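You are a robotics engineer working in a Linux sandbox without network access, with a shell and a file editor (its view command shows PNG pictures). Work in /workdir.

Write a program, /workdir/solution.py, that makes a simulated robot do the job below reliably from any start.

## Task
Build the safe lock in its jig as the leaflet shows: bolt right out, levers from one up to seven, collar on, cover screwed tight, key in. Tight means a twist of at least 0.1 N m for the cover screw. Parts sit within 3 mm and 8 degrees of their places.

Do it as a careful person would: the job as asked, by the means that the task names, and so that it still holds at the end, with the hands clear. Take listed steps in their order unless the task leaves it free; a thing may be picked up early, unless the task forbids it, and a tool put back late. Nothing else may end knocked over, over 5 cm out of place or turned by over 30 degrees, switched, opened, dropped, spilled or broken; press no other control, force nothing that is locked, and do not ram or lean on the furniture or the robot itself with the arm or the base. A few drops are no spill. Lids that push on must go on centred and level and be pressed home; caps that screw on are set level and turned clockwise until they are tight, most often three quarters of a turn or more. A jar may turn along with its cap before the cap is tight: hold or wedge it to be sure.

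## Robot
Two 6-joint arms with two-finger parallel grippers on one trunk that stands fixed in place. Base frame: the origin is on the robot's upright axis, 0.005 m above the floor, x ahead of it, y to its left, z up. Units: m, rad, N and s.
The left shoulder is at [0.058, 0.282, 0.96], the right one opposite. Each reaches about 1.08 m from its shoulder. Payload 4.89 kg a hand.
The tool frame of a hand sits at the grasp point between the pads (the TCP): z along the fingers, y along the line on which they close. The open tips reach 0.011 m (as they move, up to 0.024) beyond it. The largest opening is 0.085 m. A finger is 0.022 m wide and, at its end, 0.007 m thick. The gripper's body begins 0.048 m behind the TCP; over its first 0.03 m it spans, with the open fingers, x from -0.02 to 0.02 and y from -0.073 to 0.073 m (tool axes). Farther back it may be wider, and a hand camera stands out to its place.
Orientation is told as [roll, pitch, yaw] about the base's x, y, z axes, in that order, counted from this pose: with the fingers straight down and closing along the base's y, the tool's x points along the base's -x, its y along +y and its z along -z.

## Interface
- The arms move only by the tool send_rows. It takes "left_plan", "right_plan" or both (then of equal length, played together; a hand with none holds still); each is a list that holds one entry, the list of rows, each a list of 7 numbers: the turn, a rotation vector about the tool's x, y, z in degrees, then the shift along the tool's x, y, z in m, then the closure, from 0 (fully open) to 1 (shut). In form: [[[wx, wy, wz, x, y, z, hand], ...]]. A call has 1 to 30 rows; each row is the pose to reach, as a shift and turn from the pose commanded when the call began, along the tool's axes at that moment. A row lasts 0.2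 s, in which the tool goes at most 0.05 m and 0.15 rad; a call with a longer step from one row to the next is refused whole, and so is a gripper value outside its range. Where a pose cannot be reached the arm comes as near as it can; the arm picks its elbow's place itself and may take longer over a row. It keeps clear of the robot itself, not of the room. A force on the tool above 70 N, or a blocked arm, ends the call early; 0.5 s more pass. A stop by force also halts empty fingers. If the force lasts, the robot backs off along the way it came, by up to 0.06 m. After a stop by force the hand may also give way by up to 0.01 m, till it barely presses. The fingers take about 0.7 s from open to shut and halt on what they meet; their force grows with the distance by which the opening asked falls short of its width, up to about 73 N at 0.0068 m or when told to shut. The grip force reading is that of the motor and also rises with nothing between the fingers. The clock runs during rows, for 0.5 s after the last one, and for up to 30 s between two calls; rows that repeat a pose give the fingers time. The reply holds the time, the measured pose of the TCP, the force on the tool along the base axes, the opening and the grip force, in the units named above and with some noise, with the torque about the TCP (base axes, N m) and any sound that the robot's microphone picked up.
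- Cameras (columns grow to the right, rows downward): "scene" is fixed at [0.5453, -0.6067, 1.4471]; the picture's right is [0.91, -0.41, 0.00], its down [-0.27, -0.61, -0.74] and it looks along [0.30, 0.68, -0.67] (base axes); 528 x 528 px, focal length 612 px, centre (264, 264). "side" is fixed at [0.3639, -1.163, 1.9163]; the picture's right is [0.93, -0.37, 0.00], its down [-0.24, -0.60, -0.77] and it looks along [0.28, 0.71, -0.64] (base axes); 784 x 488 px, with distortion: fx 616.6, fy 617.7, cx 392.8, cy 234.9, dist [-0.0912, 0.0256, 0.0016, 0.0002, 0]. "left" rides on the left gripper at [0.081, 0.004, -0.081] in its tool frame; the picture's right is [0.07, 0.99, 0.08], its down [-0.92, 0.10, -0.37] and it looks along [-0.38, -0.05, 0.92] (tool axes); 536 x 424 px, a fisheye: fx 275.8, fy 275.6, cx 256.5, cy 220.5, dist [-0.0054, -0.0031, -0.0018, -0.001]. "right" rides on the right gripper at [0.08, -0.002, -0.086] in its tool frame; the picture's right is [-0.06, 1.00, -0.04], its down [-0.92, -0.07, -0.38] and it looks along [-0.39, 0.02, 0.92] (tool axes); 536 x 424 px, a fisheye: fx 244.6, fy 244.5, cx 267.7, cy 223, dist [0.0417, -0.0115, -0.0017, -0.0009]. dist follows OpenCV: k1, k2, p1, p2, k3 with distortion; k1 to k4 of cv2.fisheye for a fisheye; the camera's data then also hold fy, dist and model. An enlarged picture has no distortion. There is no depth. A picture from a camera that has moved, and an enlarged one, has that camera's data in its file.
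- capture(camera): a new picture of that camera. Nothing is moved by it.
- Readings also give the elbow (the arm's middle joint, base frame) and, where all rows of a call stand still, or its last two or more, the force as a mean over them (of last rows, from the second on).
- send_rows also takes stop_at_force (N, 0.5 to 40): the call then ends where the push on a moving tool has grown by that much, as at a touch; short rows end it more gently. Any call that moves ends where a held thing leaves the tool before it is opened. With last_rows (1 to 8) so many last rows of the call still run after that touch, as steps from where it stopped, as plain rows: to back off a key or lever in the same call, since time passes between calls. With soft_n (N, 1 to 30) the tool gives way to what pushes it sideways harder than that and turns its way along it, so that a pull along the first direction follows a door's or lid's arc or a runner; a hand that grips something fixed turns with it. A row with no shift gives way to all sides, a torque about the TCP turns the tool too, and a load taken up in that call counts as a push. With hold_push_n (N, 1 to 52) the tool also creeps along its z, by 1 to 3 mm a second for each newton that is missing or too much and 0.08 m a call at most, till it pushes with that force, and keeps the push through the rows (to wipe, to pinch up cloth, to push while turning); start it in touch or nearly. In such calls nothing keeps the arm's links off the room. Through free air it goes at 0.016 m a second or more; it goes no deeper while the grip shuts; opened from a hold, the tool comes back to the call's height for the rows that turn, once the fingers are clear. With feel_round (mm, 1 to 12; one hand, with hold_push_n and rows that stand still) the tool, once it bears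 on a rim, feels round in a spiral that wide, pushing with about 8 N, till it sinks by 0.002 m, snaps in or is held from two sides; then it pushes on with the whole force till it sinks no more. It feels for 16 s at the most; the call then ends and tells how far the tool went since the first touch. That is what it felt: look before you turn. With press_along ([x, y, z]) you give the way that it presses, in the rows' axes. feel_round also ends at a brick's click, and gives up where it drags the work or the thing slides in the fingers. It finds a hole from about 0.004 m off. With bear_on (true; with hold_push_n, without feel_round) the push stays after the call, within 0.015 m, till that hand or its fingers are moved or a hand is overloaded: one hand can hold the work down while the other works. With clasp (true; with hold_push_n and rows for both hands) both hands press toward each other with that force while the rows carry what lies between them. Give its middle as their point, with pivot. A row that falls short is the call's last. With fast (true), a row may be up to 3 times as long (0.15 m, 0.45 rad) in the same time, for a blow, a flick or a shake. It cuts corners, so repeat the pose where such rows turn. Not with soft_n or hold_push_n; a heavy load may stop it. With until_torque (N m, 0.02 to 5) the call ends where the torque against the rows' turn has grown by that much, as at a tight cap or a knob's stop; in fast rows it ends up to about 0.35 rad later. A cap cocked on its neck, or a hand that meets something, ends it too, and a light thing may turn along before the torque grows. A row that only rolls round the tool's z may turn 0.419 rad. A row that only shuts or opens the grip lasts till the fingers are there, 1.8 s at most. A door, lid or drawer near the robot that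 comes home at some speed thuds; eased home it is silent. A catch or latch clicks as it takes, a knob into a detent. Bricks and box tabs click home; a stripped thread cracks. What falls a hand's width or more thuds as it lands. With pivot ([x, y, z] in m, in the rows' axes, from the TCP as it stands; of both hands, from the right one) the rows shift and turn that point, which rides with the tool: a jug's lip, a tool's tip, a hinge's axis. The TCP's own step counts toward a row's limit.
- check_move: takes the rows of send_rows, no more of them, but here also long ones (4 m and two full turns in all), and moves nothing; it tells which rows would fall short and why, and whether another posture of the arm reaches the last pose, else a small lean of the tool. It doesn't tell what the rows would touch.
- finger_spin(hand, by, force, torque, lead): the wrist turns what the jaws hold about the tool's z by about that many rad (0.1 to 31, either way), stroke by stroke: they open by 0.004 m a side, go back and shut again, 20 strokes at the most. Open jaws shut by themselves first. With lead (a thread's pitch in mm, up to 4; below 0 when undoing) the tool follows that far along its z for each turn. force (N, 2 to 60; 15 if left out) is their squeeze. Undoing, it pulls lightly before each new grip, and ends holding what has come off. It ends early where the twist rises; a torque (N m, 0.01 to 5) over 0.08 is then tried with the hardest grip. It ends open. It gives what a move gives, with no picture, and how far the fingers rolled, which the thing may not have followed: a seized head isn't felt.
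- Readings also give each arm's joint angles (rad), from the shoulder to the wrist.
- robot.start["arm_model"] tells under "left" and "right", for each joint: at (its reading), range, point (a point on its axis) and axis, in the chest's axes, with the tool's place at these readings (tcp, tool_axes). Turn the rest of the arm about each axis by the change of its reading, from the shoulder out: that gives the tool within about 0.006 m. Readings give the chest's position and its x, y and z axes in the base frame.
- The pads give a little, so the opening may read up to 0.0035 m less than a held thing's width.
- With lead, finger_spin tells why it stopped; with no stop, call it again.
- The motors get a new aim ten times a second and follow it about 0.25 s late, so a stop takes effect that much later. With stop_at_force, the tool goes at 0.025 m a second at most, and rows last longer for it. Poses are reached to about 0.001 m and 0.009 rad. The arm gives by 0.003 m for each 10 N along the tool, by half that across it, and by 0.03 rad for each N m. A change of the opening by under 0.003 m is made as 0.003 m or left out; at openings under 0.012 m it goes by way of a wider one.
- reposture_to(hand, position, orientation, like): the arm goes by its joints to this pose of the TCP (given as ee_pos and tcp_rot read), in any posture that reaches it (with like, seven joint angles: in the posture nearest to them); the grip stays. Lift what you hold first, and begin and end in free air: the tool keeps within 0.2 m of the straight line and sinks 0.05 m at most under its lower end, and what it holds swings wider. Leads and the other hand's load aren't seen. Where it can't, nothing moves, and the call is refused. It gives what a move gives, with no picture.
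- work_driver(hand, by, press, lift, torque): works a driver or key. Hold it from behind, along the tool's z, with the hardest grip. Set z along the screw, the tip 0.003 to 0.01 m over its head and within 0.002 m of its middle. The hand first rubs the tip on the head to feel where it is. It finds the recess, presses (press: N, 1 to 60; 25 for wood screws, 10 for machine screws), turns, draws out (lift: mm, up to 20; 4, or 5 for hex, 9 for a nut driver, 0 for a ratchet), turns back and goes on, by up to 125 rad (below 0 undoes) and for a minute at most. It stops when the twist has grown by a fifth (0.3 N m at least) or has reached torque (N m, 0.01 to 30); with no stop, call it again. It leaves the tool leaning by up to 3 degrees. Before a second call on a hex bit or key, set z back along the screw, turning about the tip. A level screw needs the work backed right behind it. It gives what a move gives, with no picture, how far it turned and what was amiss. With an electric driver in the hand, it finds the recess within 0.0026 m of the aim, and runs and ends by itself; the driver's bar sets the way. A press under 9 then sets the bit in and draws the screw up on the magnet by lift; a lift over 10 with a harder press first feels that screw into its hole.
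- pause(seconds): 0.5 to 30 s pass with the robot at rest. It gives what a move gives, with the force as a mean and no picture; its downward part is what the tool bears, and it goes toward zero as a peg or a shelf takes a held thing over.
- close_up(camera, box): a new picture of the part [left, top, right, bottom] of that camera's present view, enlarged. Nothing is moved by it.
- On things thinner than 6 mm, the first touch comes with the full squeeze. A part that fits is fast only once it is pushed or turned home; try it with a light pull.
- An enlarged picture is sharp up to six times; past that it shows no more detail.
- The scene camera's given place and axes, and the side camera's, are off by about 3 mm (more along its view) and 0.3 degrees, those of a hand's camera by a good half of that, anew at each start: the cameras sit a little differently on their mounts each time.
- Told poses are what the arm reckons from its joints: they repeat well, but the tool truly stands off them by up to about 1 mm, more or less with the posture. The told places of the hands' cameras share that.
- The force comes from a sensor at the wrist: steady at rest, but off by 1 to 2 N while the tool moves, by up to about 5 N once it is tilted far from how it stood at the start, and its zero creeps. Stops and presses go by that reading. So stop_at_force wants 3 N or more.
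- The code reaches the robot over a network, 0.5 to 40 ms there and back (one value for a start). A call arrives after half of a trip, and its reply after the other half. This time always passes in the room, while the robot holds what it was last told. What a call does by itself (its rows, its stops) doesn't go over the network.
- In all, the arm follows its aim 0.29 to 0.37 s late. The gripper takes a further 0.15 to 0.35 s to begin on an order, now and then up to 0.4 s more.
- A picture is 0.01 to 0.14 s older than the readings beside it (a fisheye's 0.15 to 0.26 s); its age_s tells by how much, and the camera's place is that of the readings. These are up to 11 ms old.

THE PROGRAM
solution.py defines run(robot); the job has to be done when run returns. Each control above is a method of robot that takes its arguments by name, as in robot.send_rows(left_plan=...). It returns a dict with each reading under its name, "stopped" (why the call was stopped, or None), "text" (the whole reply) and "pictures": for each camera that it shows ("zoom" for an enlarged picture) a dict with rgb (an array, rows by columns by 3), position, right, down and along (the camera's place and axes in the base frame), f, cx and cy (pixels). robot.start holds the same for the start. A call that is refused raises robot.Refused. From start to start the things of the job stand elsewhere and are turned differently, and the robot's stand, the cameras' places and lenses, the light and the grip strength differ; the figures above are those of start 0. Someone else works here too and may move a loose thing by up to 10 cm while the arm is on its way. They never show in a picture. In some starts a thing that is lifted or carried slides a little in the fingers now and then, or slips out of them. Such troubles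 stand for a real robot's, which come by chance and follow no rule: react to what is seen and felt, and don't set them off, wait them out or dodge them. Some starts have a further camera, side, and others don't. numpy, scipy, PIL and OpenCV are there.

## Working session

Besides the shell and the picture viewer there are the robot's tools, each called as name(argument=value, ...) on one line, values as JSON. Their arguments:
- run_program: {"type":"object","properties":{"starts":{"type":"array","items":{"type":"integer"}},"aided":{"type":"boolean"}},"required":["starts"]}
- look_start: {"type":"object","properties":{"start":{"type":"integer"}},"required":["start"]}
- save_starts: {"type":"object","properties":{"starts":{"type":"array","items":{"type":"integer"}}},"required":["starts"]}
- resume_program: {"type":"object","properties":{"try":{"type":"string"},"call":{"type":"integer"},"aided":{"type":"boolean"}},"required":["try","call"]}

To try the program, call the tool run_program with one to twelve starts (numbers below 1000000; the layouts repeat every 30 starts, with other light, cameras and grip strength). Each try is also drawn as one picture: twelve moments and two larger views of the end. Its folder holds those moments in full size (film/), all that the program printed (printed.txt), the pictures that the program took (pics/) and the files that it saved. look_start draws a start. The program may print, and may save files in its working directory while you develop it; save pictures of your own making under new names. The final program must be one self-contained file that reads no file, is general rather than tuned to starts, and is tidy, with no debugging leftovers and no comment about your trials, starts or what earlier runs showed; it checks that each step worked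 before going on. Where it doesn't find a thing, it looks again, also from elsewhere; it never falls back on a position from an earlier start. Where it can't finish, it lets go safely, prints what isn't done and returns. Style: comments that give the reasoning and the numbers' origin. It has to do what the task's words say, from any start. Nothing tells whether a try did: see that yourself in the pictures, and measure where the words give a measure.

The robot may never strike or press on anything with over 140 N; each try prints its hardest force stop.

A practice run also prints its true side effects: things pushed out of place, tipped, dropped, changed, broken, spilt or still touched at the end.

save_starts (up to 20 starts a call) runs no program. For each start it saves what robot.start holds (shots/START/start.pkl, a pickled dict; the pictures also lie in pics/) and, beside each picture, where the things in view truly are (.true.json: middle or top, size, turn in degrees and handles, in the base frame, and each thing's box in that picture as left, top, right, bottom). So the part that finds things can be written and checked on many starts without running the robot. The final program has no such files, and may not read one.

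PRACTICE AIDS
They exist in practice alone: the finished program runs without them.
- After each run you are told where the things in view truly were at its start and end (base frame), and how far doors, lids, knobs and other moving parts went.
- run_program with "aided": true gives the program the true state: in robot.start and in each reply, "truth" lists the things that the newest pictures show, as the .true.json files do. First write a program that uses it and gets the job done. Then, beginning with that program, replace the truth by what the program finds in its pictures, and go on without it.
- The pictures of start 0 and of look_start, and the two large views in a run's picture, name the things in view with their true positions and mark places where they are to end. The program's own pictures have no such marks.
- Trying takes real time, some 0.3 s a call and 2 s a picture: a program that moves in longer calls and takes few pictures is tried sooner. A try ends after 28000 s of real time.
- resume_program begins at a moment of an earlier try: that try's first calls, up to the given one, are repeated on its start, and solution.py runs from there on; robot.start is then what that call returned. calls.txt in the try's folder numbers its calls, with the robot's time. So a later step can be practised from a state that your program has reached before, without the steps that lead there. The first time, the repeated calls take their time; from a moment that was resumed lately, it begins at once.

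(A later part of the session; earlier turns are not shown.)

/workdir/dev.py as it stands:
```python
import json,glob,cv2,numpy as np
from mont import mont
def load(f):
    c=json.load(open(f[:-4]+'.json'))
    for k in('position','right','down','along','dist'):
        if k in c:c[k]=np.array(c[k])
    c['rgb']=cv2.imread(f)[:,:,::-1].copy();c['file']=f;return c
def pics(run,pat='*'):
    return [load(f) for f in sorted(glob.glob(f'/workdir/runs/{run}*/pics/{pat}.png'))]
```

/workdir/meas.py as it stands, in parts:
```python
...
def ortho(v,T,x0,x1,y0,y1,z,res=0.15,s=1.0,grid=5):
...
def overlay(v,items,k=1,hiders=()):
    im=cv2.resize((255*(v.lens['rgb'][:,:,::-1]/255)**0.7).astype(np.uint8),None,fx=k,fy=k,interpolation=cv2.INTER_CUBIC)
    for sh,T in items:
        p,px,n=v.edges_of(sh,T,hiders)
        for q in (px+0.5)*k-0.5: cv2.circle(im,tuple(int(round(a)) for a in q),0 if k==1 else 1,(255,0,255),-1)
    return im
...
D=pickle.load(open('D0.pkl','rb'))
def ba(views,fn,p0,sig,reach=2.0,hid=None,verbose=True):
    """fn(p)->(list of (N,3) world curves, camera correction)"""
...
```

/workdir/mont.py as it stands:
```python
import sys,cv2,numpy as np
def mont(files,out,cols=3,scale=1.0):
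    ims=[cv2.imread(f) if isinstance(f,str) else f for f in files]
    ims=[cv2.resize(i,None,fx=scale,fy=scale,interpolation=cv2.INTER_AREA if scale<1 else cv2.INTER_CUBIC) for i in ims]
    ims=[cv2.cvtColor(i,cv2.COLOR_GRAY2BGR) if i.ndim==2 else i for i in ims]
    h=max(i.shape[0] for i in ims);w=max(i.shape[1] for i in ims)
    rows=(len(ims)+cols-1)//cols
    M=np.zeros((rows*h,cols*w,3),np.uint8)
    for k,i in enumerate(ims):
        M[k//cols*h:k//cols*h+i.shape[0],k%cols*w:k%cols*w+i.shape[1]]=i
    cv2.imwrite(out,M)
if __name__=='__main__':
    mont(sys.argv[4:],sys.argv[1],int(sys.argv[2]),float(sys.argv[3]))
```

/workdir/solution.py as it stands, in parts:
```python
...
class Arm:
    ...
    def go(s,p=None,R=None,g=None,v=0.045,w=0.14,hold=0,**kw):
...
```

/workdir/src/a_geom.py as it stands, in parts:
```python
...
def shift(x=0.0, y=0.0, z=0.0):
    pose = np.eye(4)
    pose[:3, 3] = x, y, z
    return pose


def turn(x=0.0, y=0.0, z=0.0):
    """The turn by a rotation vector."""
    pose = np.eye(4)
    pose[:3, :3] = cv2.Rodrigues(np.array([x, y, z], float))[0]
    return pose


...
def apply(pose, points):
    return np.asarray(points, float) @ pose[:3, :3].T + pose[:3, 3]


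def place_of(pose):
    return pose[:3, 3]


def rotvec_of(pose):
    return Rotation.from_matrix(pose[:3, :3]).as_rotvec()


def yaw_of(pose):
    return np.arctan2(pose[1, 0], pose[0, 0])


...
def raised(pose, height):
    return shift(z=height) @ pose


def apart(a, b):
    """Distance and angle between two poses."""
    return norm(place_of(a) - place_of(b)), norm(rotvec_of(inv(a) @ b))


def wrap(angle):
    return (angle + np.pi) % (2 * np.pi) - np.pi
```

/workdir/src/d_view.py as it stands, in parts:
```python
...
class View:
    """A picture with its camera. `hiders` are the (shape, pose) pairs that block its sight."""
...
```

View /workdir/v/m.png

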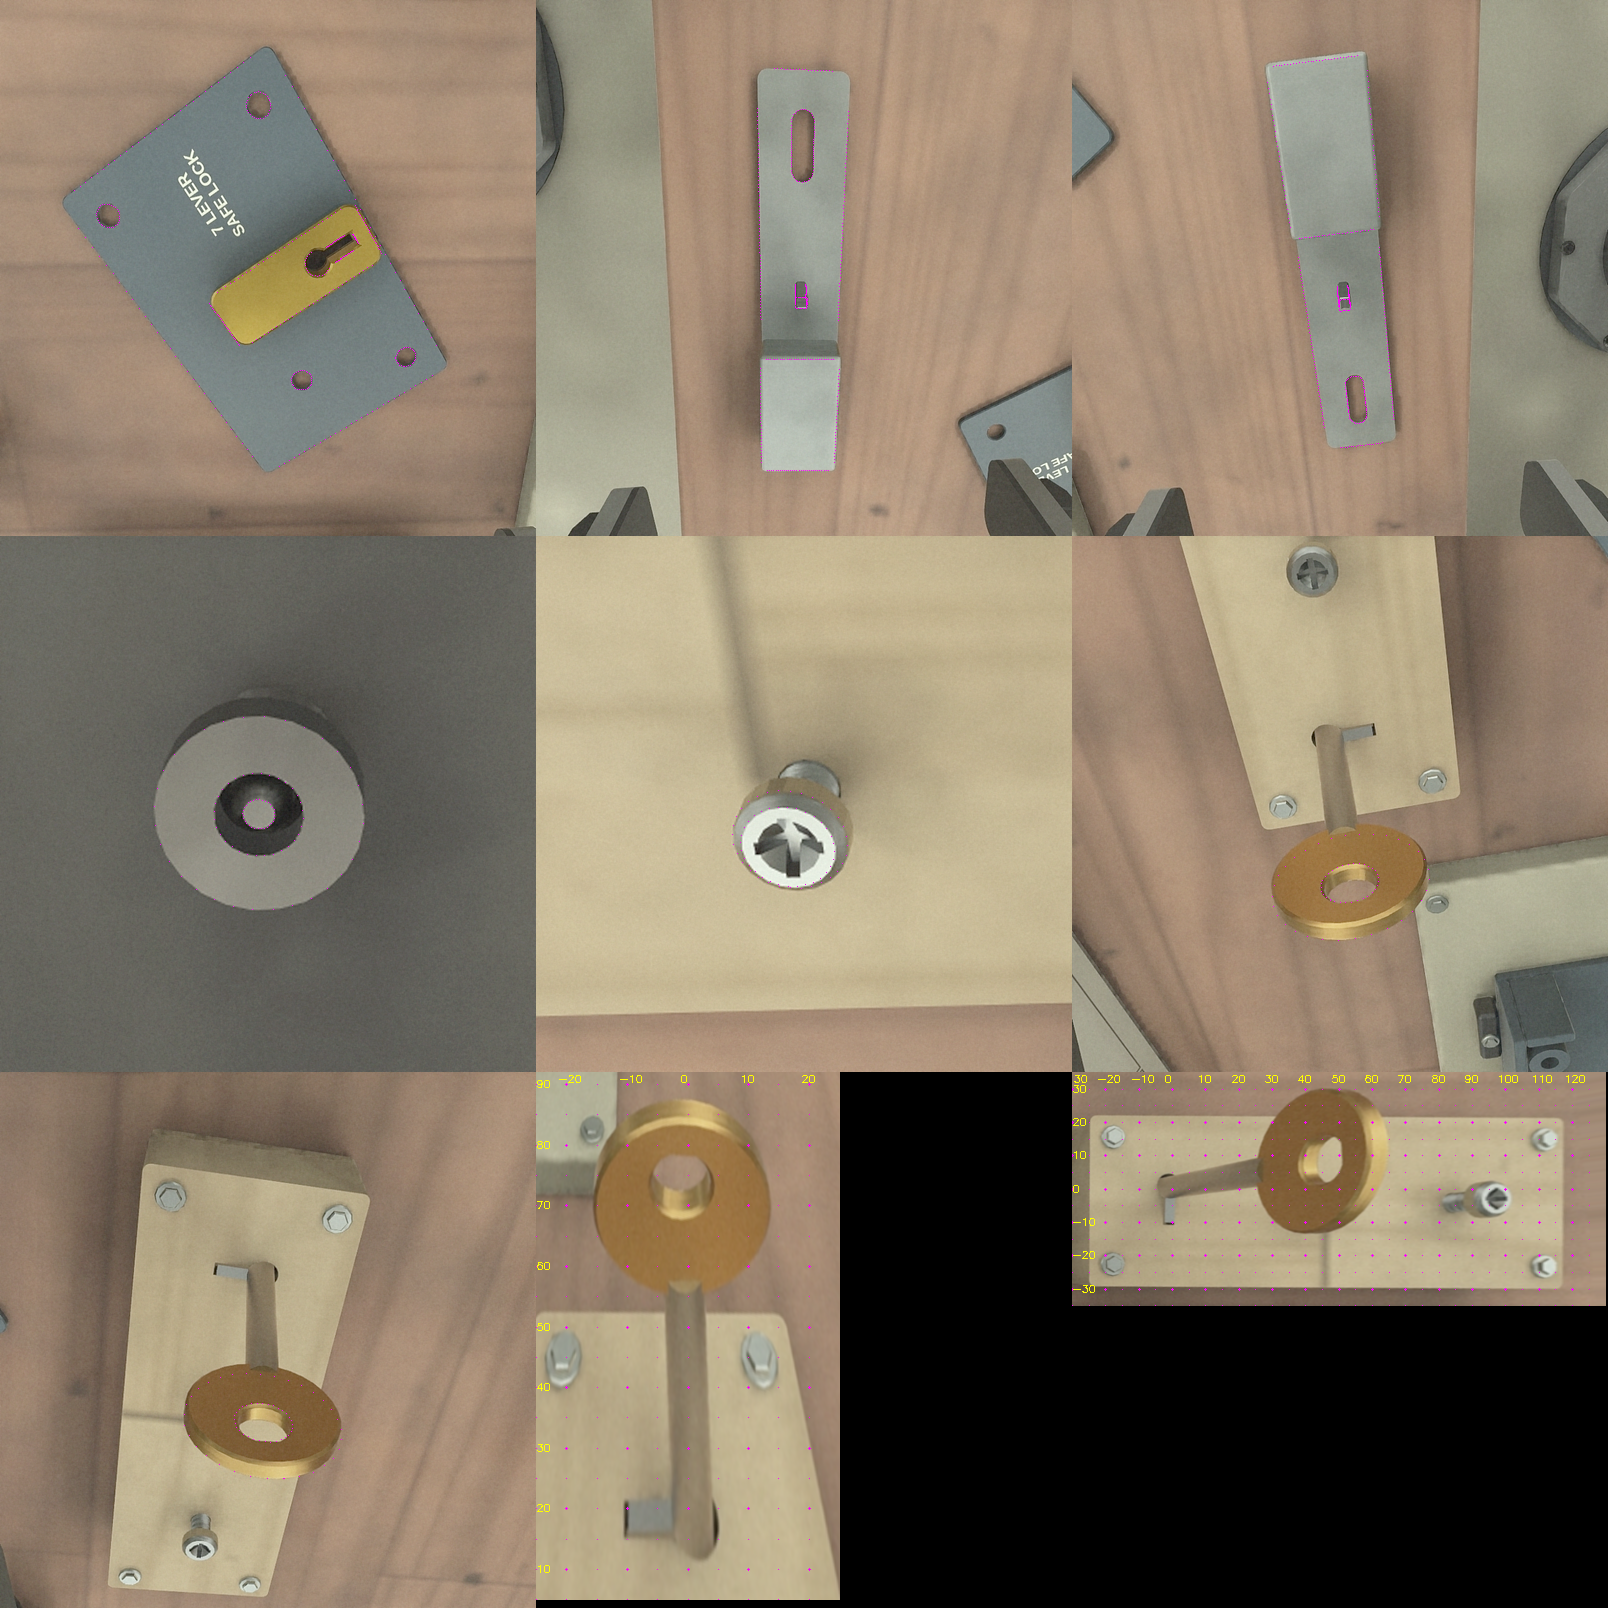

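```bash
cd /workdir
cat > src/e_arm.py <<'E'
# ---------------------------------------------------------------- the arms

DOWN = np.diag([-1.0, 1.0, -1.0, 1.0])  # the tool's axes at roll = pitch = yaw = 0
WIDEST = 0.085


def tip_depth(opening):
    """How far the fingertips lie beyond the TCP: they swing on 57 mm links, from 11 to 24 mm."""
    return np.sqrt(0.057 ** 2 - (opening / 2 - 0.0065) ** 2) - 0.0331


def tool_pose(place, yaw=0.0, lean=(0.0, 0.0)):
    """Fingers down, turned by yaw, then leant about the base's x and y."""
    return shift(*place) @ turn(*lean) @ turn(z=yaw) @ DOWN


def lean_of(pose):
    axis = np.array([pose[1, 2], -pose[0, 2]])
    return axis * np.arccos(np.clip(-pose[2, 2], -1, 1)) / max(norm(axis), 1e-9)


class Arm:
    """One arm with its gripper and camera. Poses are those of the TCP in the base frame."""

    def __init__(self, robot, side):
        self.robot = robot
        self.side = side
        self.mount_error = np.eye(4)
        self.read(robot.start)
        self.opening = self.width
        self.lens = robot.start["pictures"][side]
        self.mount = inv(self.pose) @ View(self.lens).told

        model = robot.start["arm_model"][side]
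        joints, pitch_axis = np.array(model["point"]), np.array(model["axis"][1])
        self.shoulder = joints[0] + robot.start["chest position"]
        self.span = sum(norm(np.cross(joints[b] - joints[a], pitch_axis)) for a, b in ((1, 3), (3, 4)))
        self.sideways = (joints[6] - joints[0]) @ pitch_axis
        self.wrist_link = norm(np.cross(joints[6] - joints[5], model["axis"][6]))
        self.hand_length = abs((model["tcp"] - joints[5]) @ model["axis"][6])
        self.roll_limit = model["range"][6][1]

    def read(self, reply):
        self.reply = reply
        self.pose = shift(*reply[self.side + "_ee_pos"])
        self.pose[:3, :3] = Rotation.from_euler("xyz", reply[self.side + "_tcp_rot"]).as_matrix()
        self.pose = self.pose @ DOWN
        self.width = reply[self.side + "_gripper_width"]
        self.force = np.array(reply.get(self.side + "_mean force", reply[self.side + "_contact_force"]))
        self.torque = np.array(reply[self.side + "_torque"])

    def posture(self, pose):
        """For a pose: the reach left over (m), the last joint's roll, and the arm's heading."""
        wrist = place_of(pose) - self.hand_length * pose[:3, 2] - self.shoulder
        heading = np.arctan2(wrist[1], wrist[0]) - np.arcsin(np.clip(self.sideways / norm(wrist[:2]), -1, 1))
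        pitch_axis = np.array([-np.sin(heading), np.cos(heading), 0])
        link = np.cross(pose[:3, 2], pitch_axis)
        link /= norm(link)
        spare = self.span - norm(np.cross(wrist - self.wrist_link * link, pitch_axis))
        return spare, np.arctan2(-pose[:3, 1] @ link, -pose[:3, 0] @ link), heading

    def reaches(self, pose, spare=0.008):
        """True if the elbow stays a little bent and the last joint off its stop."""
        left, roll, _ = self.posture(pose)
        return left > spare and abs(roll) < self.roll_limit - 5 * spare

    def unwound_yaw(self, pose):
        """The pose's yaw, counted as the last joint has to go, which cannot pass its stop."""
        _, roll, heading = self.posture(pose)
        yaw = yaw_of(turn(*-lean_of(pose)) @ pose @ DOWN)
        return roll + heading + wrap(yaw - roll - heading)

    def line(self, start, end, step=0.04, angle=0.135):
        """Poses on the straight way, no farther apart than a row may go."""
        a, b = (np.r_[place_of(p), self.unwound_yaw(p), lean_of(p)] for p in (start, end))
        swing = abs(b[3] - a[3]) + norm(b[4:] - a[4:])
        count = max(1, int(np.ceil(max(norm(b[:3] - a[:3]) / step, swing / angle))))
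        return [tool_pose(v[:3], v[3], v[4:]) for v in np.linspace(a, b, count + 1)[1:]]

    def follow(self, poses, rest=0, **options):
        """Send poses as rows, the last one `rest` more times. Returns why it stopped early, or None.

        Rows count from the measured pose, so that no error adds up from call to call.
        """
        poses = list(poses) + [poses[-1]] * rest
        closure = float(np.clip(1 - self.opening / WIDEST, 0, 1))
        base = self.pose
        for first in range(0, len(poses), 30):
            steps = [inv(base) @ pose for pose in poses[first:first + 30]]
            rows = [[*(rotvec_of(s) / DEG).tolist(), *place_of(s).tolist(), closure] for s in steps]
            self.read(self.robot.send_rows(**{self.side + "_plan": [rows]}, **options))
            if self.reply["stopped"]:
                return self.reply["stopped"]
            base = base @ steps[-1]
        return None

    def move(self, *poses, step=0.04, rest=0, **options):
        path = []
        for start, end in zip((self.pose, *poses), poses):
            path += self.line(start, end, step)
        return self.follow(path, rest, **options)

    def settle(self, pose, tolerance=0.2 * MM):
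        """Correct a small error. Coming from above each time keeps the joints' play on one side."""
        for _ in range(3):
            distance, angle = apart(self.pose, pose)
            if distance < tolerance and angle < 15 * tolerance:
                break
            if self.move(raised(pose, 4 * MM), pose, step=2.1 * MM, rest=1):
                break

    def feel(self, pose, force=4.0, step=1.2 * MM):
        """Go slowly, and stop at a touch: short rows keep the push small until the stop takes effect."""
        return self.move(pose, step=step, stop_at_force=force)

    def grip(self, opening):
        self.opening = opening
        self.follow([self.pose], rest=3)

    def camera_at(self, pose):
        view = View(self.lens)
        view.pose = pose @ self.mount @ self.mount_error
        return view

    def look(self, points=None):
        """A picture from the hand; enlarged on the given points, if any."""
        if points is None:
            picture = self.robot.capture(camera=self.side)["pictures"][self.side]
        else:
            camera = self.camera_at(self.pose)
            pixels = np.clip(camera.pixels(points), 30, camera.size - 30)
            middle = (pixels.min(axis=0) + pixels.max(axis=0)) / 2
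            half = np.maximum(pixels.max(axis=0) - middle, 28)  # a smaller box shows no more detail
            box = [int(v) for v in (*(middle - half), *(middle + half))]
            picture = self.robot.close_up(camera=self.side, box=box)["pictures"]["zoom"]
        return View(picture, self.mount_error, [(hand_shape(self.width, 1.0), self.pose)])


E
cat > src/x2.py <<'E'
import pickle
def hand_shape(*a):return None
def cube(c,r): return np.array(c)+r*np.r_[np.eye(3),-np.eye(3)]
def run(robot):
    np.set_printoptions(suppress=True,precision=2,linewidth=160)
    L=Arm(robot,'left');R=Arm(robot,'right');D=[]
    print(R.span,R.sideways,L.sideways,R.wrist_link,R.hand_length,R.posture(R.pose),L.posture(L.pose))
    def shot(n,a,c,r):
        v=a.look(cube(c,r));D.append((n,a.side,v.lens,R.pose,R.width));pickle.dump(D,open('D.pkl','wb'))
    def err(n,t): print(n,(place_of(R.pose)-place_of(t))*1e3,rotvec_of(R.pose@inv(t))*1e3,R.force,R.torque,R.width,R.reply['right_grip_force'],R.reply['stopped'])
    s=1.033*MM
    case=shift(.8334,-.0217,.7767)@turn(z=-93.3*DEG)
    cov=shift(.761,-.227,.7353)@turn(z=-150*DEG)@shift(.00098,.0006)@turn(z=-.71*DEG)
    def to(t,h=0.03):
        z=0.90;a=R.pose.copy();a[2,3]=max(z,a[2,3]);b=t.copy();b[2,3]=max(z,b[2,3]+.01)
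        R.move(a,b,raised(t,.005),t,rest=1);err('arr',t);R.settle(t);err('set',t)
    G=tool_pose((0,-1*s,4.5*s+.0238),90*DEG)
    R.opening=0.03;to(raised(cov@G,.015));R.feel(cov@G);err('down',cov@G);R.grip(0.015);err('grip',cov@G)
    to(raised(case@G,.010));shot('cover',R,place_of(case),.07)
    R.feel(raised(case@G,-.002));err('cover',case@G);R.grip(0.03)
    G=tool_pose((0,0,-3.6*MM+.0239),180*DEG);scr=shift(.8956,-.24,.7733)@turn(z=-93.3*DEG)
    R.move(raised(R.pose,.04));R.opening=0.02;to(raised(scr@G,.010));R.feel(scr@G);R.grip(0.008);err('grip',scr@G)
    R.move(raised(R.pose,.02),step=.004)
    t=tool_pose((0.66,-0.02,0.83),-90*DEG);to(t);shot('screwhand',R,apply(t,(0,0,.028)),.02)
    L.move(tool_pose((0.66,0.2,0.95),-90*DEG,(-.9,0)),tool_pose((0.66,0.16,0.83),-90*DEG,(-.9,0)),rest=2)
    shot('side',L,apply(t,(0,0,-.03)),.075);shot('side',L,apply(t,(0,0,.025)),.02)
    t=tool_pose((0.66,-0.02,0.83),0);R.move(t,rest=2);shot('side',L,apply(t,(0.03,0,-.05)),.1);shot('side',L,apply(t,(0,0,.025)),.02)
    L.move(tool_pose((0.6,0.3,0.95),-90*DEG,(-.9,0)))
    hole=case@shift(48.15*s,29.33*s,0.018);G=tool_pose((0,0,-3.6*MM+.0239),90*DEG)
    to(raised(hole@G,.006));shot('screw',R,place_of(hole),.025)
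    R.feel(raised(hole@G,-.011));err('screw',hole@G);shot('screw',R,place_of(hole),.025)
    for k in range(8):
        o=robot.finger_spin(hand='right',by=6.28,force=15,torque=0.2,lead=1.0);R.read(o);err('spin',hole@G)
        print(o['clock'],[l for l in o['text'].split('\n') if not l.startswith(('left_','right_','chest','clock'))])
        if k<4:shot('screw',R,place_of(hole),.025)
        if 'twist' in o['text']:break
    shot('screw',R,place_of(hole),.025)
    R.opening=R.width
    key=shift(.9012,-.1958,.7413+72.8*s)@turn(z=-93.3*DEG);G=tool_pose((0,0,-8*MM+.0237),90*DEG)
    R.move(raised(R.pose,.03));R.opening=.016;to(raised(key@G,.03));R.feel(key@G,step=.003);R.grip(0);err('grip',key@G)
    R.move(raised(R.pose,.04),step=.004)
    t=tool_pose((0.66,-0.02,0.88),0);to(t);shot('keyhand',R,apply(t,(0,0,.04)),.045)
    L.move(tool_pose((0.66,0.10,0.83),-90*DEG,(-.9,0)),rest=2);shot('side',L,apply(t,(0,0,.045)),.055)
E
cat src/{a_geom,b_model,d_view,e_arm,x2}.py > solution.py
```

```text
(no output)
```

run_program(starts=[0], aided=true)

```text
start 0: the program ran to its end; ended at 214 s after 68 calls; force stops 1, the hardest at 79 N; side effects: lever key is still touched; picture: runs/006_start0/film.png
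truly, at the start (base frame, m): red marked lever middle [0.839, 0.174, 0.755], turned -79.0 degrees; white marked lever middle [0.797, 0.279, 0.755], turned 90.0 degrees; green marked lever middle [0.792, 0.175, 0.755], turned -96.0 degrees; yellow marked lever middle [0.849, 0.266, 0.755], turned -88.0 degrees; blue marked lever middle [0.727, 0.183, 0.755], turned 84.0 degrees; orange marked lever middle [0.905, 0.256, 0.755], turned -82.0 degrees; black marked lever middle [0.74, 0.256, 0.755], turned -88.0 degrees; lever collar middle [0.897, 0.17, 0.755], turned -93.0 degrees; lock bolt middle [0.623, -0.166, 0.747], turned -91.0 degrees; lock cover middle [0.761, -0.227, 0.743], turned -150.0 degrees; safe key middle [0.902, -0.196, 0.786], turned -93.0 degrees; cover screw middle [0.896, -0.24, 0.764], turned -93.0 degrees; cover screw middle [0.894, -0.285, 0.764], turned -93.0 degrees; stubby screwdriver middle [0.83, -0.376, 0.752], turned -51.0 degrees
truly, at the end (base frame, m): red marked lever middle [0.839, 0.174, 0.755], turned -79.0 degrees; white marked lever middle [0.797, 0.279, 0.755], turned 90.0 degrees; green marked lever middle [0.792, 0.175, 0.755], turned -96.0 degrees; yellow marked lever middle [0.849, 0.266, 0.755], turned -88.0 degrees; blue marked lever middle [0.727, 0.183, 0.755], turned 84.0 degrees; orange marked lever middle [0.905, 0.256, 0.755], turned -82.0 degrees; black marked lever middle [0.74, 0.256, 0.755], turned -88.0 degrees; lever collar middle [0.897, 0.17, 0.755], turned -93.0 degrees; lock bolt middle [0.623, -0.166, 0.747], turned -91.0 degrees; lock cover middle [0.833, -0.021, 0.784], turned -93.0 degrees; safe key middle [0.66, -0.019, 0.83], turned -90.0 degrees; cover screw middle [0.861, -0.073, 0.777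], turned 171.0 degrees; cover screw middle [0.894, -0.285, 0.764], turned -93.0 degrees; stubby screwdriver middle [0.83, -0.376, 0.752], turned -51.0 degrees; leaflet middle [1.099, -0.021, 0.878], turned -85.0 degrees
 much as was asked; the commanded pose now lies on the row's line, as far along as the tool got
spin [-0.28 -0.1  -6.2 ] [-8.99  0.52  0.6 ] [-0.01 -0.17 -0.26] [0.03 0.   0.01] 0.0161 0.0 None
111.3 ['fingers rolled: 6.283', 'strokes: 4']
spin [ 0.12  0.1  -7.1 ] [-8.98  0.53 -3.4 ] [ 0.13 -0.13 -0.18] [ 0.03  0.03 -0.01] 0.0161 0.1 None
142.5 ['fingers rolled: 6.283', 'strokes: 4']
spin [-0.58  0.   -7.7 ] [-4.88  2.29 -0.4 ] [ 0.31 -0.04 -0.16] [ 0.02  0.05 -0.01] 0.0164 0.0 None
174.2 ['fingers rolled: 6.283', 'strokes: 4']
spin [ 0.32 -0.2  -5.3 ] [-4.76  4.28 -0.39] [0.58 1.22 0.59] [-0.04  0.02 -0.01] 0.0 57.4 the force on the tool passed its limit at 79 N (the readings are from after the stop); the commanded pose is now the measured one
177.7 ['stops so far: 1, the hardest at 79 N', 'stopped: the force on the tool passed its limit at 79 N (the readings are from after the stop); the commanded pose is now the measured one', 'fingers rolled: 0.0', 'strokes: 0']
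spin [ 0.22 -0.1  -4.7 ] [-4.88  2.29 -0.4 ] [ 0.1   0.21 -0.38] [-0.04  0.01 -0.01] 0.0 57.9 the jaws are shut, and hold nothing
180.0 ['stops so far: 1, the hardest at 79 N', 'fingers rolled: 0.0', 'strokes: 0', 'stopped: the jaws are shut, and hold nothing']
spin [ 0.22 -0.1  -4.7 ] [-4.88  2.29 -0.4 ] [ 0.09  0.2  -0.39] [-0.02  0.    0.  ] 0.0 58.2 the jaws are shut, and hold nothing
182.2 ['stops so far: 1, the hardest at 79 N', 'fingers rolled: 0.0', 'strokes: 0', 'stopped: the jaws are shut, and hold nothing']
spin [ 0.22 -0.1  -4.7 ] [-4.88  2.29 -0.4 ] [ 0.07  0.2  -0.39] [-0.01  0.01 -0.01] 0.0 58.4 the jaws are shut, and hold nothing
184.4 ['stops so far: 1, the hardest at 79 N', 'fingers rolled: 0.0', 'strokes: 0', 'stopped: the jaws are shut, and hold nothing']
spin [ 0.22 -0.1  -4.7 ] [-4.88  2.29 -0.4 ] [ 0.07  0.2  -0.39] [-0.05  0.01  0.  ] 0.0 58.1 the jaws are shut, and hold nothing
186.6 ['stops so far: 1, the hardest at 79 N', 'fingers rolled: 0.0', 'strokes: 0', 'stopped: the jaws are shut, and hold nothing']
arr [-0.4  0.  -0.3] [-2.11 -1.88 -0.41] [0.3 0.1 0.1] [-0.01  0.05  0.01] 0.0161 0.1 None
set [-0.2  0.4  0.1] [10.16  2.42  0.58] [ 0.  -0.1 -0.1] [ 0.02  0.   -0.01] 0.0161 0.1 None
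grip [ 0.4 -0.4 -0.1] [-3.11 -1.82 -0.41] [ 0.18 -0.13  0.13] [-0.05  0.03  0.02] 0.0038 68.5 None
arr [-0.4  0.5  0.4] [-2.01  7.    2.01] [ 0.3  0.  -0.3] [0.03 0.03 0.03] 0.0038 68.0 None
set [ 0.2  0.1 -0.2] [-2.98  7.01 -6.99] [ 0.2  0.  -0.8] [-0.01  0.03  0.02] 0.0038 68.1 None
```

```bash
cd /workdir; r=$(ls -d runs/* | tail -1); head -20 $r/printed.txt | cut -c1-200; cp $r/D.pkl D1.pkl; python3 - <<'E'
from dev import *
import pickle
D=pickle.load(open('D1.pkl','rb'))
print([(i,d[0]) for i,d in enumerate(D)])
ids=list(range(8))+list(range(len(D)-4,len(D)))
mont([(255*(D[i][2]['rgb'][::-1,::-1,::-1]/255)**.7).astype(np.uint8) for i in ids],'v/m.png',4,.8)
E
```

```text
0.8169706814562684 0.13425979999999998 -0.13406426999999999 0.10006048693846088 0.24205821 (np.float64(0.30229154581346984), np.float64(-0.22626915928672195), np.float64(0.2262700684010287)) (np.float
arr [ 0.05  0.21 -0.35] [-1.74 -0.98  0.59] [ 0.1 -0.2  0.2] [0.05 0.03 0.01] 0.0301 0.0 None
set [ 0.05  0.01 -0.05] [-1.74 -0.98  0.59] [ 0.6 -0.1  0. ] [0.01 0.1  0.02] 0.0301 0.1 None
down [ 0.55  0.11 -0.05] [ 7.08  1.68 -0.42] [ 0.2 -0.3  0.4] [0.05 0.04 0.01] 0.0301 0.1 None
grip [ 0.45  0.11 -0.05] [ 7.08  1.68 -0.42] [-0.03 -0.29  0.56] [-0.02  0.04  0.03] 0.0217 70.7 None
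arr [-0.07 -0.26 -0.55] [-2.88  2.17 -1.4 ] [-0.1  0.1 -1.1] [-0.01 -0.01  0.01] 0.0217 70.8 None
set [-0.37  0.24  0.45] [0.11 2.   3.6 ] [ 0.1 -0.6 -1.7] [0.11 0.02 0.01] 0.0217 70.5 None
cover [ 0.13 -0.06  0.45] [3.21 3.83 5.59] [-0.3 -0.5  1. ] [0.16 0.08 0.03] 0.0217 70.3 stopped in row 11 (right hand): the force on the tool changed by as much as was asked; the commanded pose now l
arr [ 0.8  0.1 -0.4] [ 4.17  2.76 -2.19] [ 0.4 -0.5  0.3] [0.08 0.06 0.01] 0.0199 0.0 None
set [0.1 0.2 0.2] [ 5.23  3.7  -3.19] [ 0.2 -0.4  0.2] [0.06 0.03 0.  ] 0.0199 0.0 None
grip [ 0.   0.1 -0.6] [ 2.82 -3.17 -3.2 ] [ 0.25 -0.33  0.13] [0.03 0.03 0.  ] 0.0105 15.0 None
arr [-0.7  0.2 -1. ] [0.  0.  5.8] [ 0.4 -0.1  0.3] [0.03 0.06 0.02] 0.0105 15.0 None
set [-0.2  0.8  0.3] [0.  0.  5.8] [ 0.2 -0.2 -0.3] [0.05 0.03 0.01] 0.0105 14.8 None
arr [ 0.02 -0.3  -0.5 ] [2.22 3.88 1.59] [ 0.2 -0.3  0.2] [0.05 0.01 0.02] 0.0105 14.7 None
set [-0.08 -0.2  -0.1 ] [ 2.12  1.88 -5.41] [ 0.1 -0.2 -0.2] [0.04 0.03 0.  ] 0.0105 14.7 None
screw [ 0.32 -0.2  -5.6 ] [ 2.12  1.88 -5.41] [-0.1 -0.6  1. ] [ 0.04 -0.04  0.01] 0.0105 39.0 stopped in row 12 (right hand): the force on the tool changed by as much as was asked; the commanded pose
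spin [-0.28 -0.1  -6.2 ] [-8.99  0.52  0.6 ] [-0.01 -0.17 -0.26] [0.03 0.   0.01] 0.0161 0.0 None
111.3 ['fingers rolled: 6.283', 'strokes: 4']
spin [ 0.12  0.1  -7.1 ] [-8.98  0.53 -3.4 ] [ 0.13 -0.13 -0.18] [ 0.03  0.03 -0.01] 0.0161 0.1 None
142.5 ['fingers rolled: 6.283', 'strokes: 4']
[(0, 'cover'), (1, 'screwhand'), (2, 'side'), (3, 'side'), (4, 'side'), (5, 'side'), (6, 'screw'), (7, 'screw'), (8, 'screw'), (9, 'screw'), (10, 'screw'), (11, 'screw'), (12, 'screw'), (13, 'keyhand'), (14, 'side')]
```

View /workdir/v/m.png

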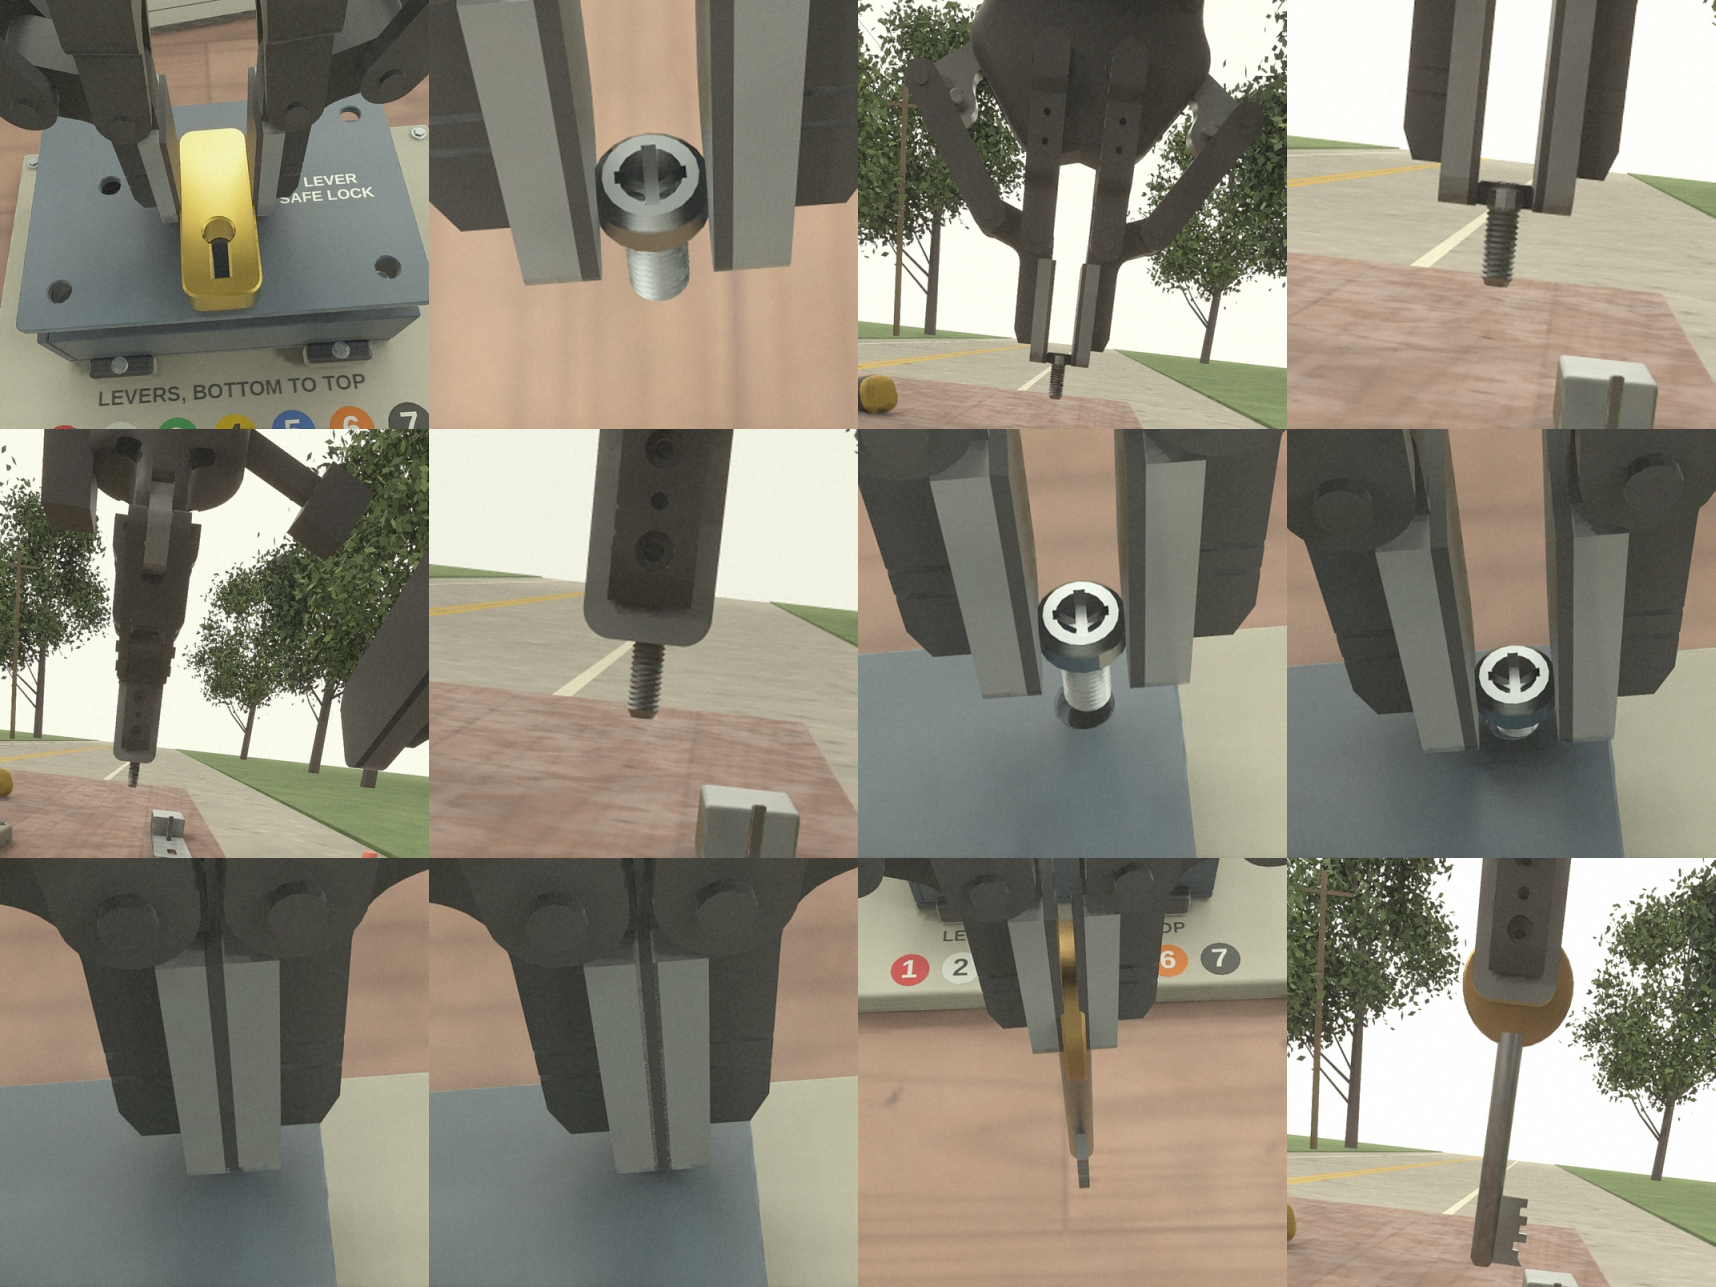

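```bash
cd /workdir; cat > src/x2.py <<'E'
def run(robot):
    np.set_printoptions(suppress=True,precision=1,linewidth=160)
    R=Arm(robot,'right');out=open('log.txt','w')
    aim=[R.pose];q0=[None]
    def go(n,*ts,step=.04,rest=1,**kw):
        path=[]
        for a,b in zip((aim[0],*ts),ts):path+=R.line(a,b,step)
        R.pose=aim[0];R.follow(path,rest,**kw);aim[0]=ts[-1]
        q=np.array(R.reply['right_joint angles'])[[0,1,3,4,5,6]]*1e3
        if q0[0] is None:q0[0]=q
        print(n,(place_of(R.pose)-place_of(T))*1e3,rotvec_of(R.pose@inv(T))*1e3,q-q0[0],file=out)
    T=tool_pose((.83,-.02,.86),0)
    go('arr',raised(T,.01),T)
    for k in (1,2,3,4,5,6,5,4,3,2,1,0):go('x%.1f'%(k*.2),shift(x=k*.2*MM)@T)
    for k in (1,2,3,4,3,2,1,0):go('y%.1f'%(k*.3),shift(y=k*.3*MM)@T)
    for k in (1,2,3,4,5,4,3,2,1,0):go('rx%d'%(k*3),tool_pose((.83,-.02,.86),0,(k*.003,0)))
    for k in (1,2,3,2,1,0):t=shift(k*.2*MM,k*.2*MM)@T;go('hop xy%.1f'%(k*.2),raised(t,.004),t,step=.0021)
    for k in (1,2,3,4,3,2,1,0):t=tool_pose((.83,-.02,.86),k*.003,(k*.003,0));go('hop rxz%d'%(k*3),raised(t,.004),t,step=.0021)
    for k in (1,2,3,2,1,0):t=tool_pose((.83+k*.0002,-.02+k*.0002,.86),k*.002,(k*.002,0));go('wig %d'%(k*2),shift(.003,.003,.004)@t@turn(.02,.02,.02),t,step=.0021)
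    for k in range(1,7):go('down%d'%(k*5),raised(T,-.005*k),step=.0013,stop_at_force=4,rest=0)
    for k in range(1,5):go('down%.1f'%(30+k*.3),raised(T,-.03-.0003*k))
    out.close()
E
cat src/{a_geom,b_model,d_view,e_arm,x2}.py > solution.py; python3 - <<'E'
from dev import *
import pickle
D=pickle.load(open('D1.pkl','rb'))
mont([(255*(D[i][2]['rgb'][::-1,::-1,::-1]/255)**.7).astype(np.uint8)[150:450] for i in (7,8,9,10)],'v/m.png',4,.7)
E
```

```text
(no output)
```

run_program(starts=[0], aided=true)

```text
start 0: the program ran to its end; ended at 86 s after 61 calls; force stops 0; side effects: none; picture: runs/007_start0/film.png
truly, at the start (base frame, m): red marked lever middle [0.839, 0.174, 0.755], turned -79.0 degrees; white marked lever middle [0.797, 0.279, 0.755], turned 90.0 degrees; green marked lever middle [0.792, 0.175, 0.755], turned -96.0 degrees; yellow marked lever middle [0.849, 0.266, 0.755], turned -88.0 degrees; blue marked lever middle [0.727, 0.183, 0.755], turned 84.0 degrees; orange marked lever middle [0.905, 0.256, 0.755], turned -82.0 degrees; black marked lever middle [0.74, 0.256, 0.755], turned -88.0 degrees; lever collar middle [0.897, 0.17, 0.755], turned -93.0 degrees; lock bolt middle [0.623, -0.166, 0.747], turned -91.0 degrees; lock cover middle [0.761, -0.227, 0.743], turned -150.0 degrees; safe key middle [0.902, -0.196, 0.786], turned -93.0 degrees; cover screw middle [0.896, -0.24, 0.764], turned -93.0 degrees; cover screw middle [0.894, -0.285, 0.764], turned -93.0 degrees; stubby screwdriver middle [0.83, -0.376, 0.752], turned -51.0 degrees
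truly, at the end (base frame, m): red marked lever middle [0.839, 0.174, 0.755], turned -79.0 degrees; white marked lever middle [0.797, 0.279, 0.755], turned 90.0 degrees; green marked lever middle [0.792, 0.175, 0.755], turned -96.0 degrees; yellow marked lever middle [0.849, 0.266, 0.755], turned -88.0 degrees; blue marked lever middle [0.727, 0.183, 0.755], turned 84.0 degrees; orange marked lever middle [0.905, 0.256, 0.755], turned -82.0 degrees; black marked lever middle [0.74, 0.256, 0.755], turned -88.0 degrees; lever collar middle [0.897, 0.17, 0.755], turned -93.0 degrees; lock bolt middle [0.623, -0.166, 0.747], turned -91.0 degrees; lock cover middle [0.761, -0.227, 0.743], turned -150.0 degrees; safe key middle [0.902, -0.196, 0.786], turned -93.0 degrees; cover screw middle [0.896, -0.24, 0.764], turned -93.0 degrees; cover screw middle [0.894, -0.285, 0.764], turned -93.0 degrees; leaflet middle [1.099, -0.021, 0.878], turned -85.0 degrees; stubby screwdriver middle [0.83, -0.376, 0.752], turned -51.0 degrees
```

```bash
cd /workdir; r=$(ls -d runs/* | tail -1); cat $r/log.txt | tr -s ' ' | sed 's/\. / /g;s/\.\]/]/g'
```

```text
arr [-0.2 0.5 -0.2] [ 2 -2 0] [0 0 0 0 0 0]
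x0.2 [-0.2 0.4 -0.1] [ 2 -2 0] [ 0 -1 0 0 0 0]
x0.4 [0.6 0.2 0.1] [ 2 -2 0] [-2 2 -5 -4 0 0]
x0.6 [0.6 0.2 0.1] [ 2 -2 0] [-2 2 -5 -2 0 0]
x0.8 [0.6 0.2 0.1] [ 2 -2 0] [-2 2 -5 -2 0 0]
x1.0 [0.6 0.2 0.1] [ 2 -2 0] [-2 2 -5 -2 0 0]
x1.2 [0.6 0.2 0.1] [ 2 -2 0] [-2 2 -5 -2 0 0]
x1.0 [0.6 0.2 0.1] [ 2 -2 0] [-2 2 -5 -2 0 0]
x0.8 [0.6 0.2 0.1] [ 2 -2 0] [-2 2 -5 -2 0 0]
x0.6 [0.6 0.2 0.1] [ 2 -2 0] [-2 2 -5 -2 0 0]
x0.4 [0.6 0.2 0.1] [ 2 -2 0] [-2 2 -5 -2 0 0]
x0.2 [0.6 0.2 0.1] [ 2 -2 0] [-2 2 -5 -2 0 0]
x0.0 [-0.3 0.6 0.1] [ 2 -2 0] [ 0 -1 0 0 0 2]
y0.3 [-0.3 0.6 0 ] [ 2 -2 0] [ 0 -1 0 0 0 2]
y0.6 [-0.3 0.6 0 ] [ 2 -2 0] [ 0 -1 0 0 0 2]
y0.9 [0.1 1 0 ] [ 2 -2 0] [ 0 2 -5 -4 0 2]
y1.2 [0.2 1 0.1] [ 2 -2 0] [ 0 2 -5 -4 0 2]
y0.9 [0.2 1 0.1] [ 2 -2 0] [ 0 2 -5 -4 0 2]
y0.6 [0.2 1 0.1] [ 2 -2 0] [ 0 2 -5 -4 0 2]
y0.3 [0.2 1 0.1] [ 2 -2 0] [ 0 2 -5 -4 0 2]
y0.0 [-0.3 0.2 0.3] [ 2 -2 0] [ 0 -1 2 0 0 0]
rx3 [-0.3 0.3 0.2] [ 2 -2 0] [ 0 -1 2 0 0 0]
rx6 [-0.3 0.3 0.2] [ 2 -2 0] [ 0 -1 2 0 0 0]
rx9 [-0.4 0.2 0.3] [10 -5 0] [-2 -7 14 14 -5 -2]
rx12 [-0.4 0.2 0.2] [10 -5 0] [-2 -7 14 14 -5 -2]
rx15 [-0.3 0.1 0.1] [14 2 -0] [ -4 -3 4 1 -12 -4]
rx12 [-0.3 0.2 0.2] [14 4 -0] [ -4 -3 4 1 -12 -4]
rx9 [-0.3 0.2 0.2] [14 4 -0] [ -4 -3 4 1 -12 -4]
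rx6 [-0.5 0.3 0.1] [5 0 0] [-2 -1 2 0 -3 0]
rx3 [-0.3 0.2 0.3] [ 5 -2 0] [-2 -3 4 1 -3 0]
rx0 [-0.3 0.2 0.3] [ 5 -2 0] [-2 -3 4 1 -3 0]
hop xy0.2 [-0.3 0.2 0.3] [ 5 -2 0] [-2 -3 4 1 -3 0]
hop xy0.4 [1 0.8 0.1] [ 5 -2 0] [-2 2 -7 -4 -3 0]
hop xy0.6 [1 0.8 0.2] [ 5 -2 0] [-2 2 -7 -4 -3 0]
hop xy0.4 [1 0.8 0.3] [ 5 -2 0] [-2 2 -7 -4 -3 0]
hop xy0.2 [ 0.6 -0.2 0.5] [ 5 -2 0] [-2 -1 0 0 -3 -2]
hop xy0.0 [ 0.6 -0.2 0.6] [ 5 -2 0] [-2 -1 0 0 -3 -2]
hop rxz3 [ 0.5 -0.1 0.6] [ 5 -2 0] [-2 -1 0 0 -3 -2]
hop rxz6 [ 0.5 -0.1 0.6] [ 5 -2 9] [ -2 -1 -1 -2 -3 -11]
hop rxz9 [ 0.5 -0.1 0.6] [ 5 -2 9] [ -2 -1 -1 -2 -3 -11]
hop rxz12 [ 0.4 -0.1 0.2] [ 5 -2 9] [-2 -1 0 0 -3 -9]
hop rxz9 [0.4 0 0.2] [ 5 -2 9] [-2 -1 0 0 -3 -9]
hop rxz6 [0.4 0 0.2] [ 5 -2 9] [-2 -1 0 0 -3 -9]
hop rxz3 [0.4 0 0.3] [ 5 -2 9] [-2 -1 0 0 -3 -9]
hop rxz0 [0.4 0.1 0.4] [5 0 0] [-2 -1 0 0 -3 0]
wig 2 [0.4 0.3 0.3] [3 2 5] [-2 2 -7 -7 -2 -4]
wig 4 [ 0.4 1 -0.1] [ 2 -2 2] [ 0 2 -5 -2 2 0]
wig 6 [0.3 0.6 0 ] [ 9 -2 9] [-2 -1 2 3 -5 -9]
wig 4 [0.5 0.6 0 ] [ 5 -2 2] [-2 0 -1 0 -2 -2]
wig 2 [0.3 0.9 0.2] [ 0 -2 0] [ 0 2 -7 -6 2 2]
wig 0 [ 0.1 0.2 -0.2] [-2 -4 -0] [ 0 0 -1 -2 5 2]
down5 [ 0.2 0.2 -4.9] [-2 -2 -0] [0 4 4 7 4 2]
down10 [ 0.2 0.3 -9.8] [-2 -2 -0] [ 0 7 11 17 4 2]
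down15 [ 0.2 0.2 -14.9] [-2 -2 -0] [ 0 11 16 26 4 2]
down20 [ 0.2 0.3 -19.8] [-2 -2 -0] [ 0 16 21 34 4 2]
down25 [ 0 0.3 -24.6] [-2 -2 -0] [ 0 18 27 45 4 2]
down30 [ 0.2 0.1 -29.9] [-2 -2 -0] [ 0 23 34 54 5 2]
down30.3 [ 0.1 0.1 -29.9] [-2 -2 -0] [ 0 23 34 54 5 2]
down30.6 [ 0.1 0.1 -29.9] [-2 -2 -0] [ 0 23 34 54 4 2]
down30.9 [ 0.2 0.3 -31.1] [-2 -2 -0] [ 0 23 34 57 4 2]
down31.2 [ 0.2 0.3 -31.1] [-2 -2 -0] [ 0 23 34 55 5 2]
```

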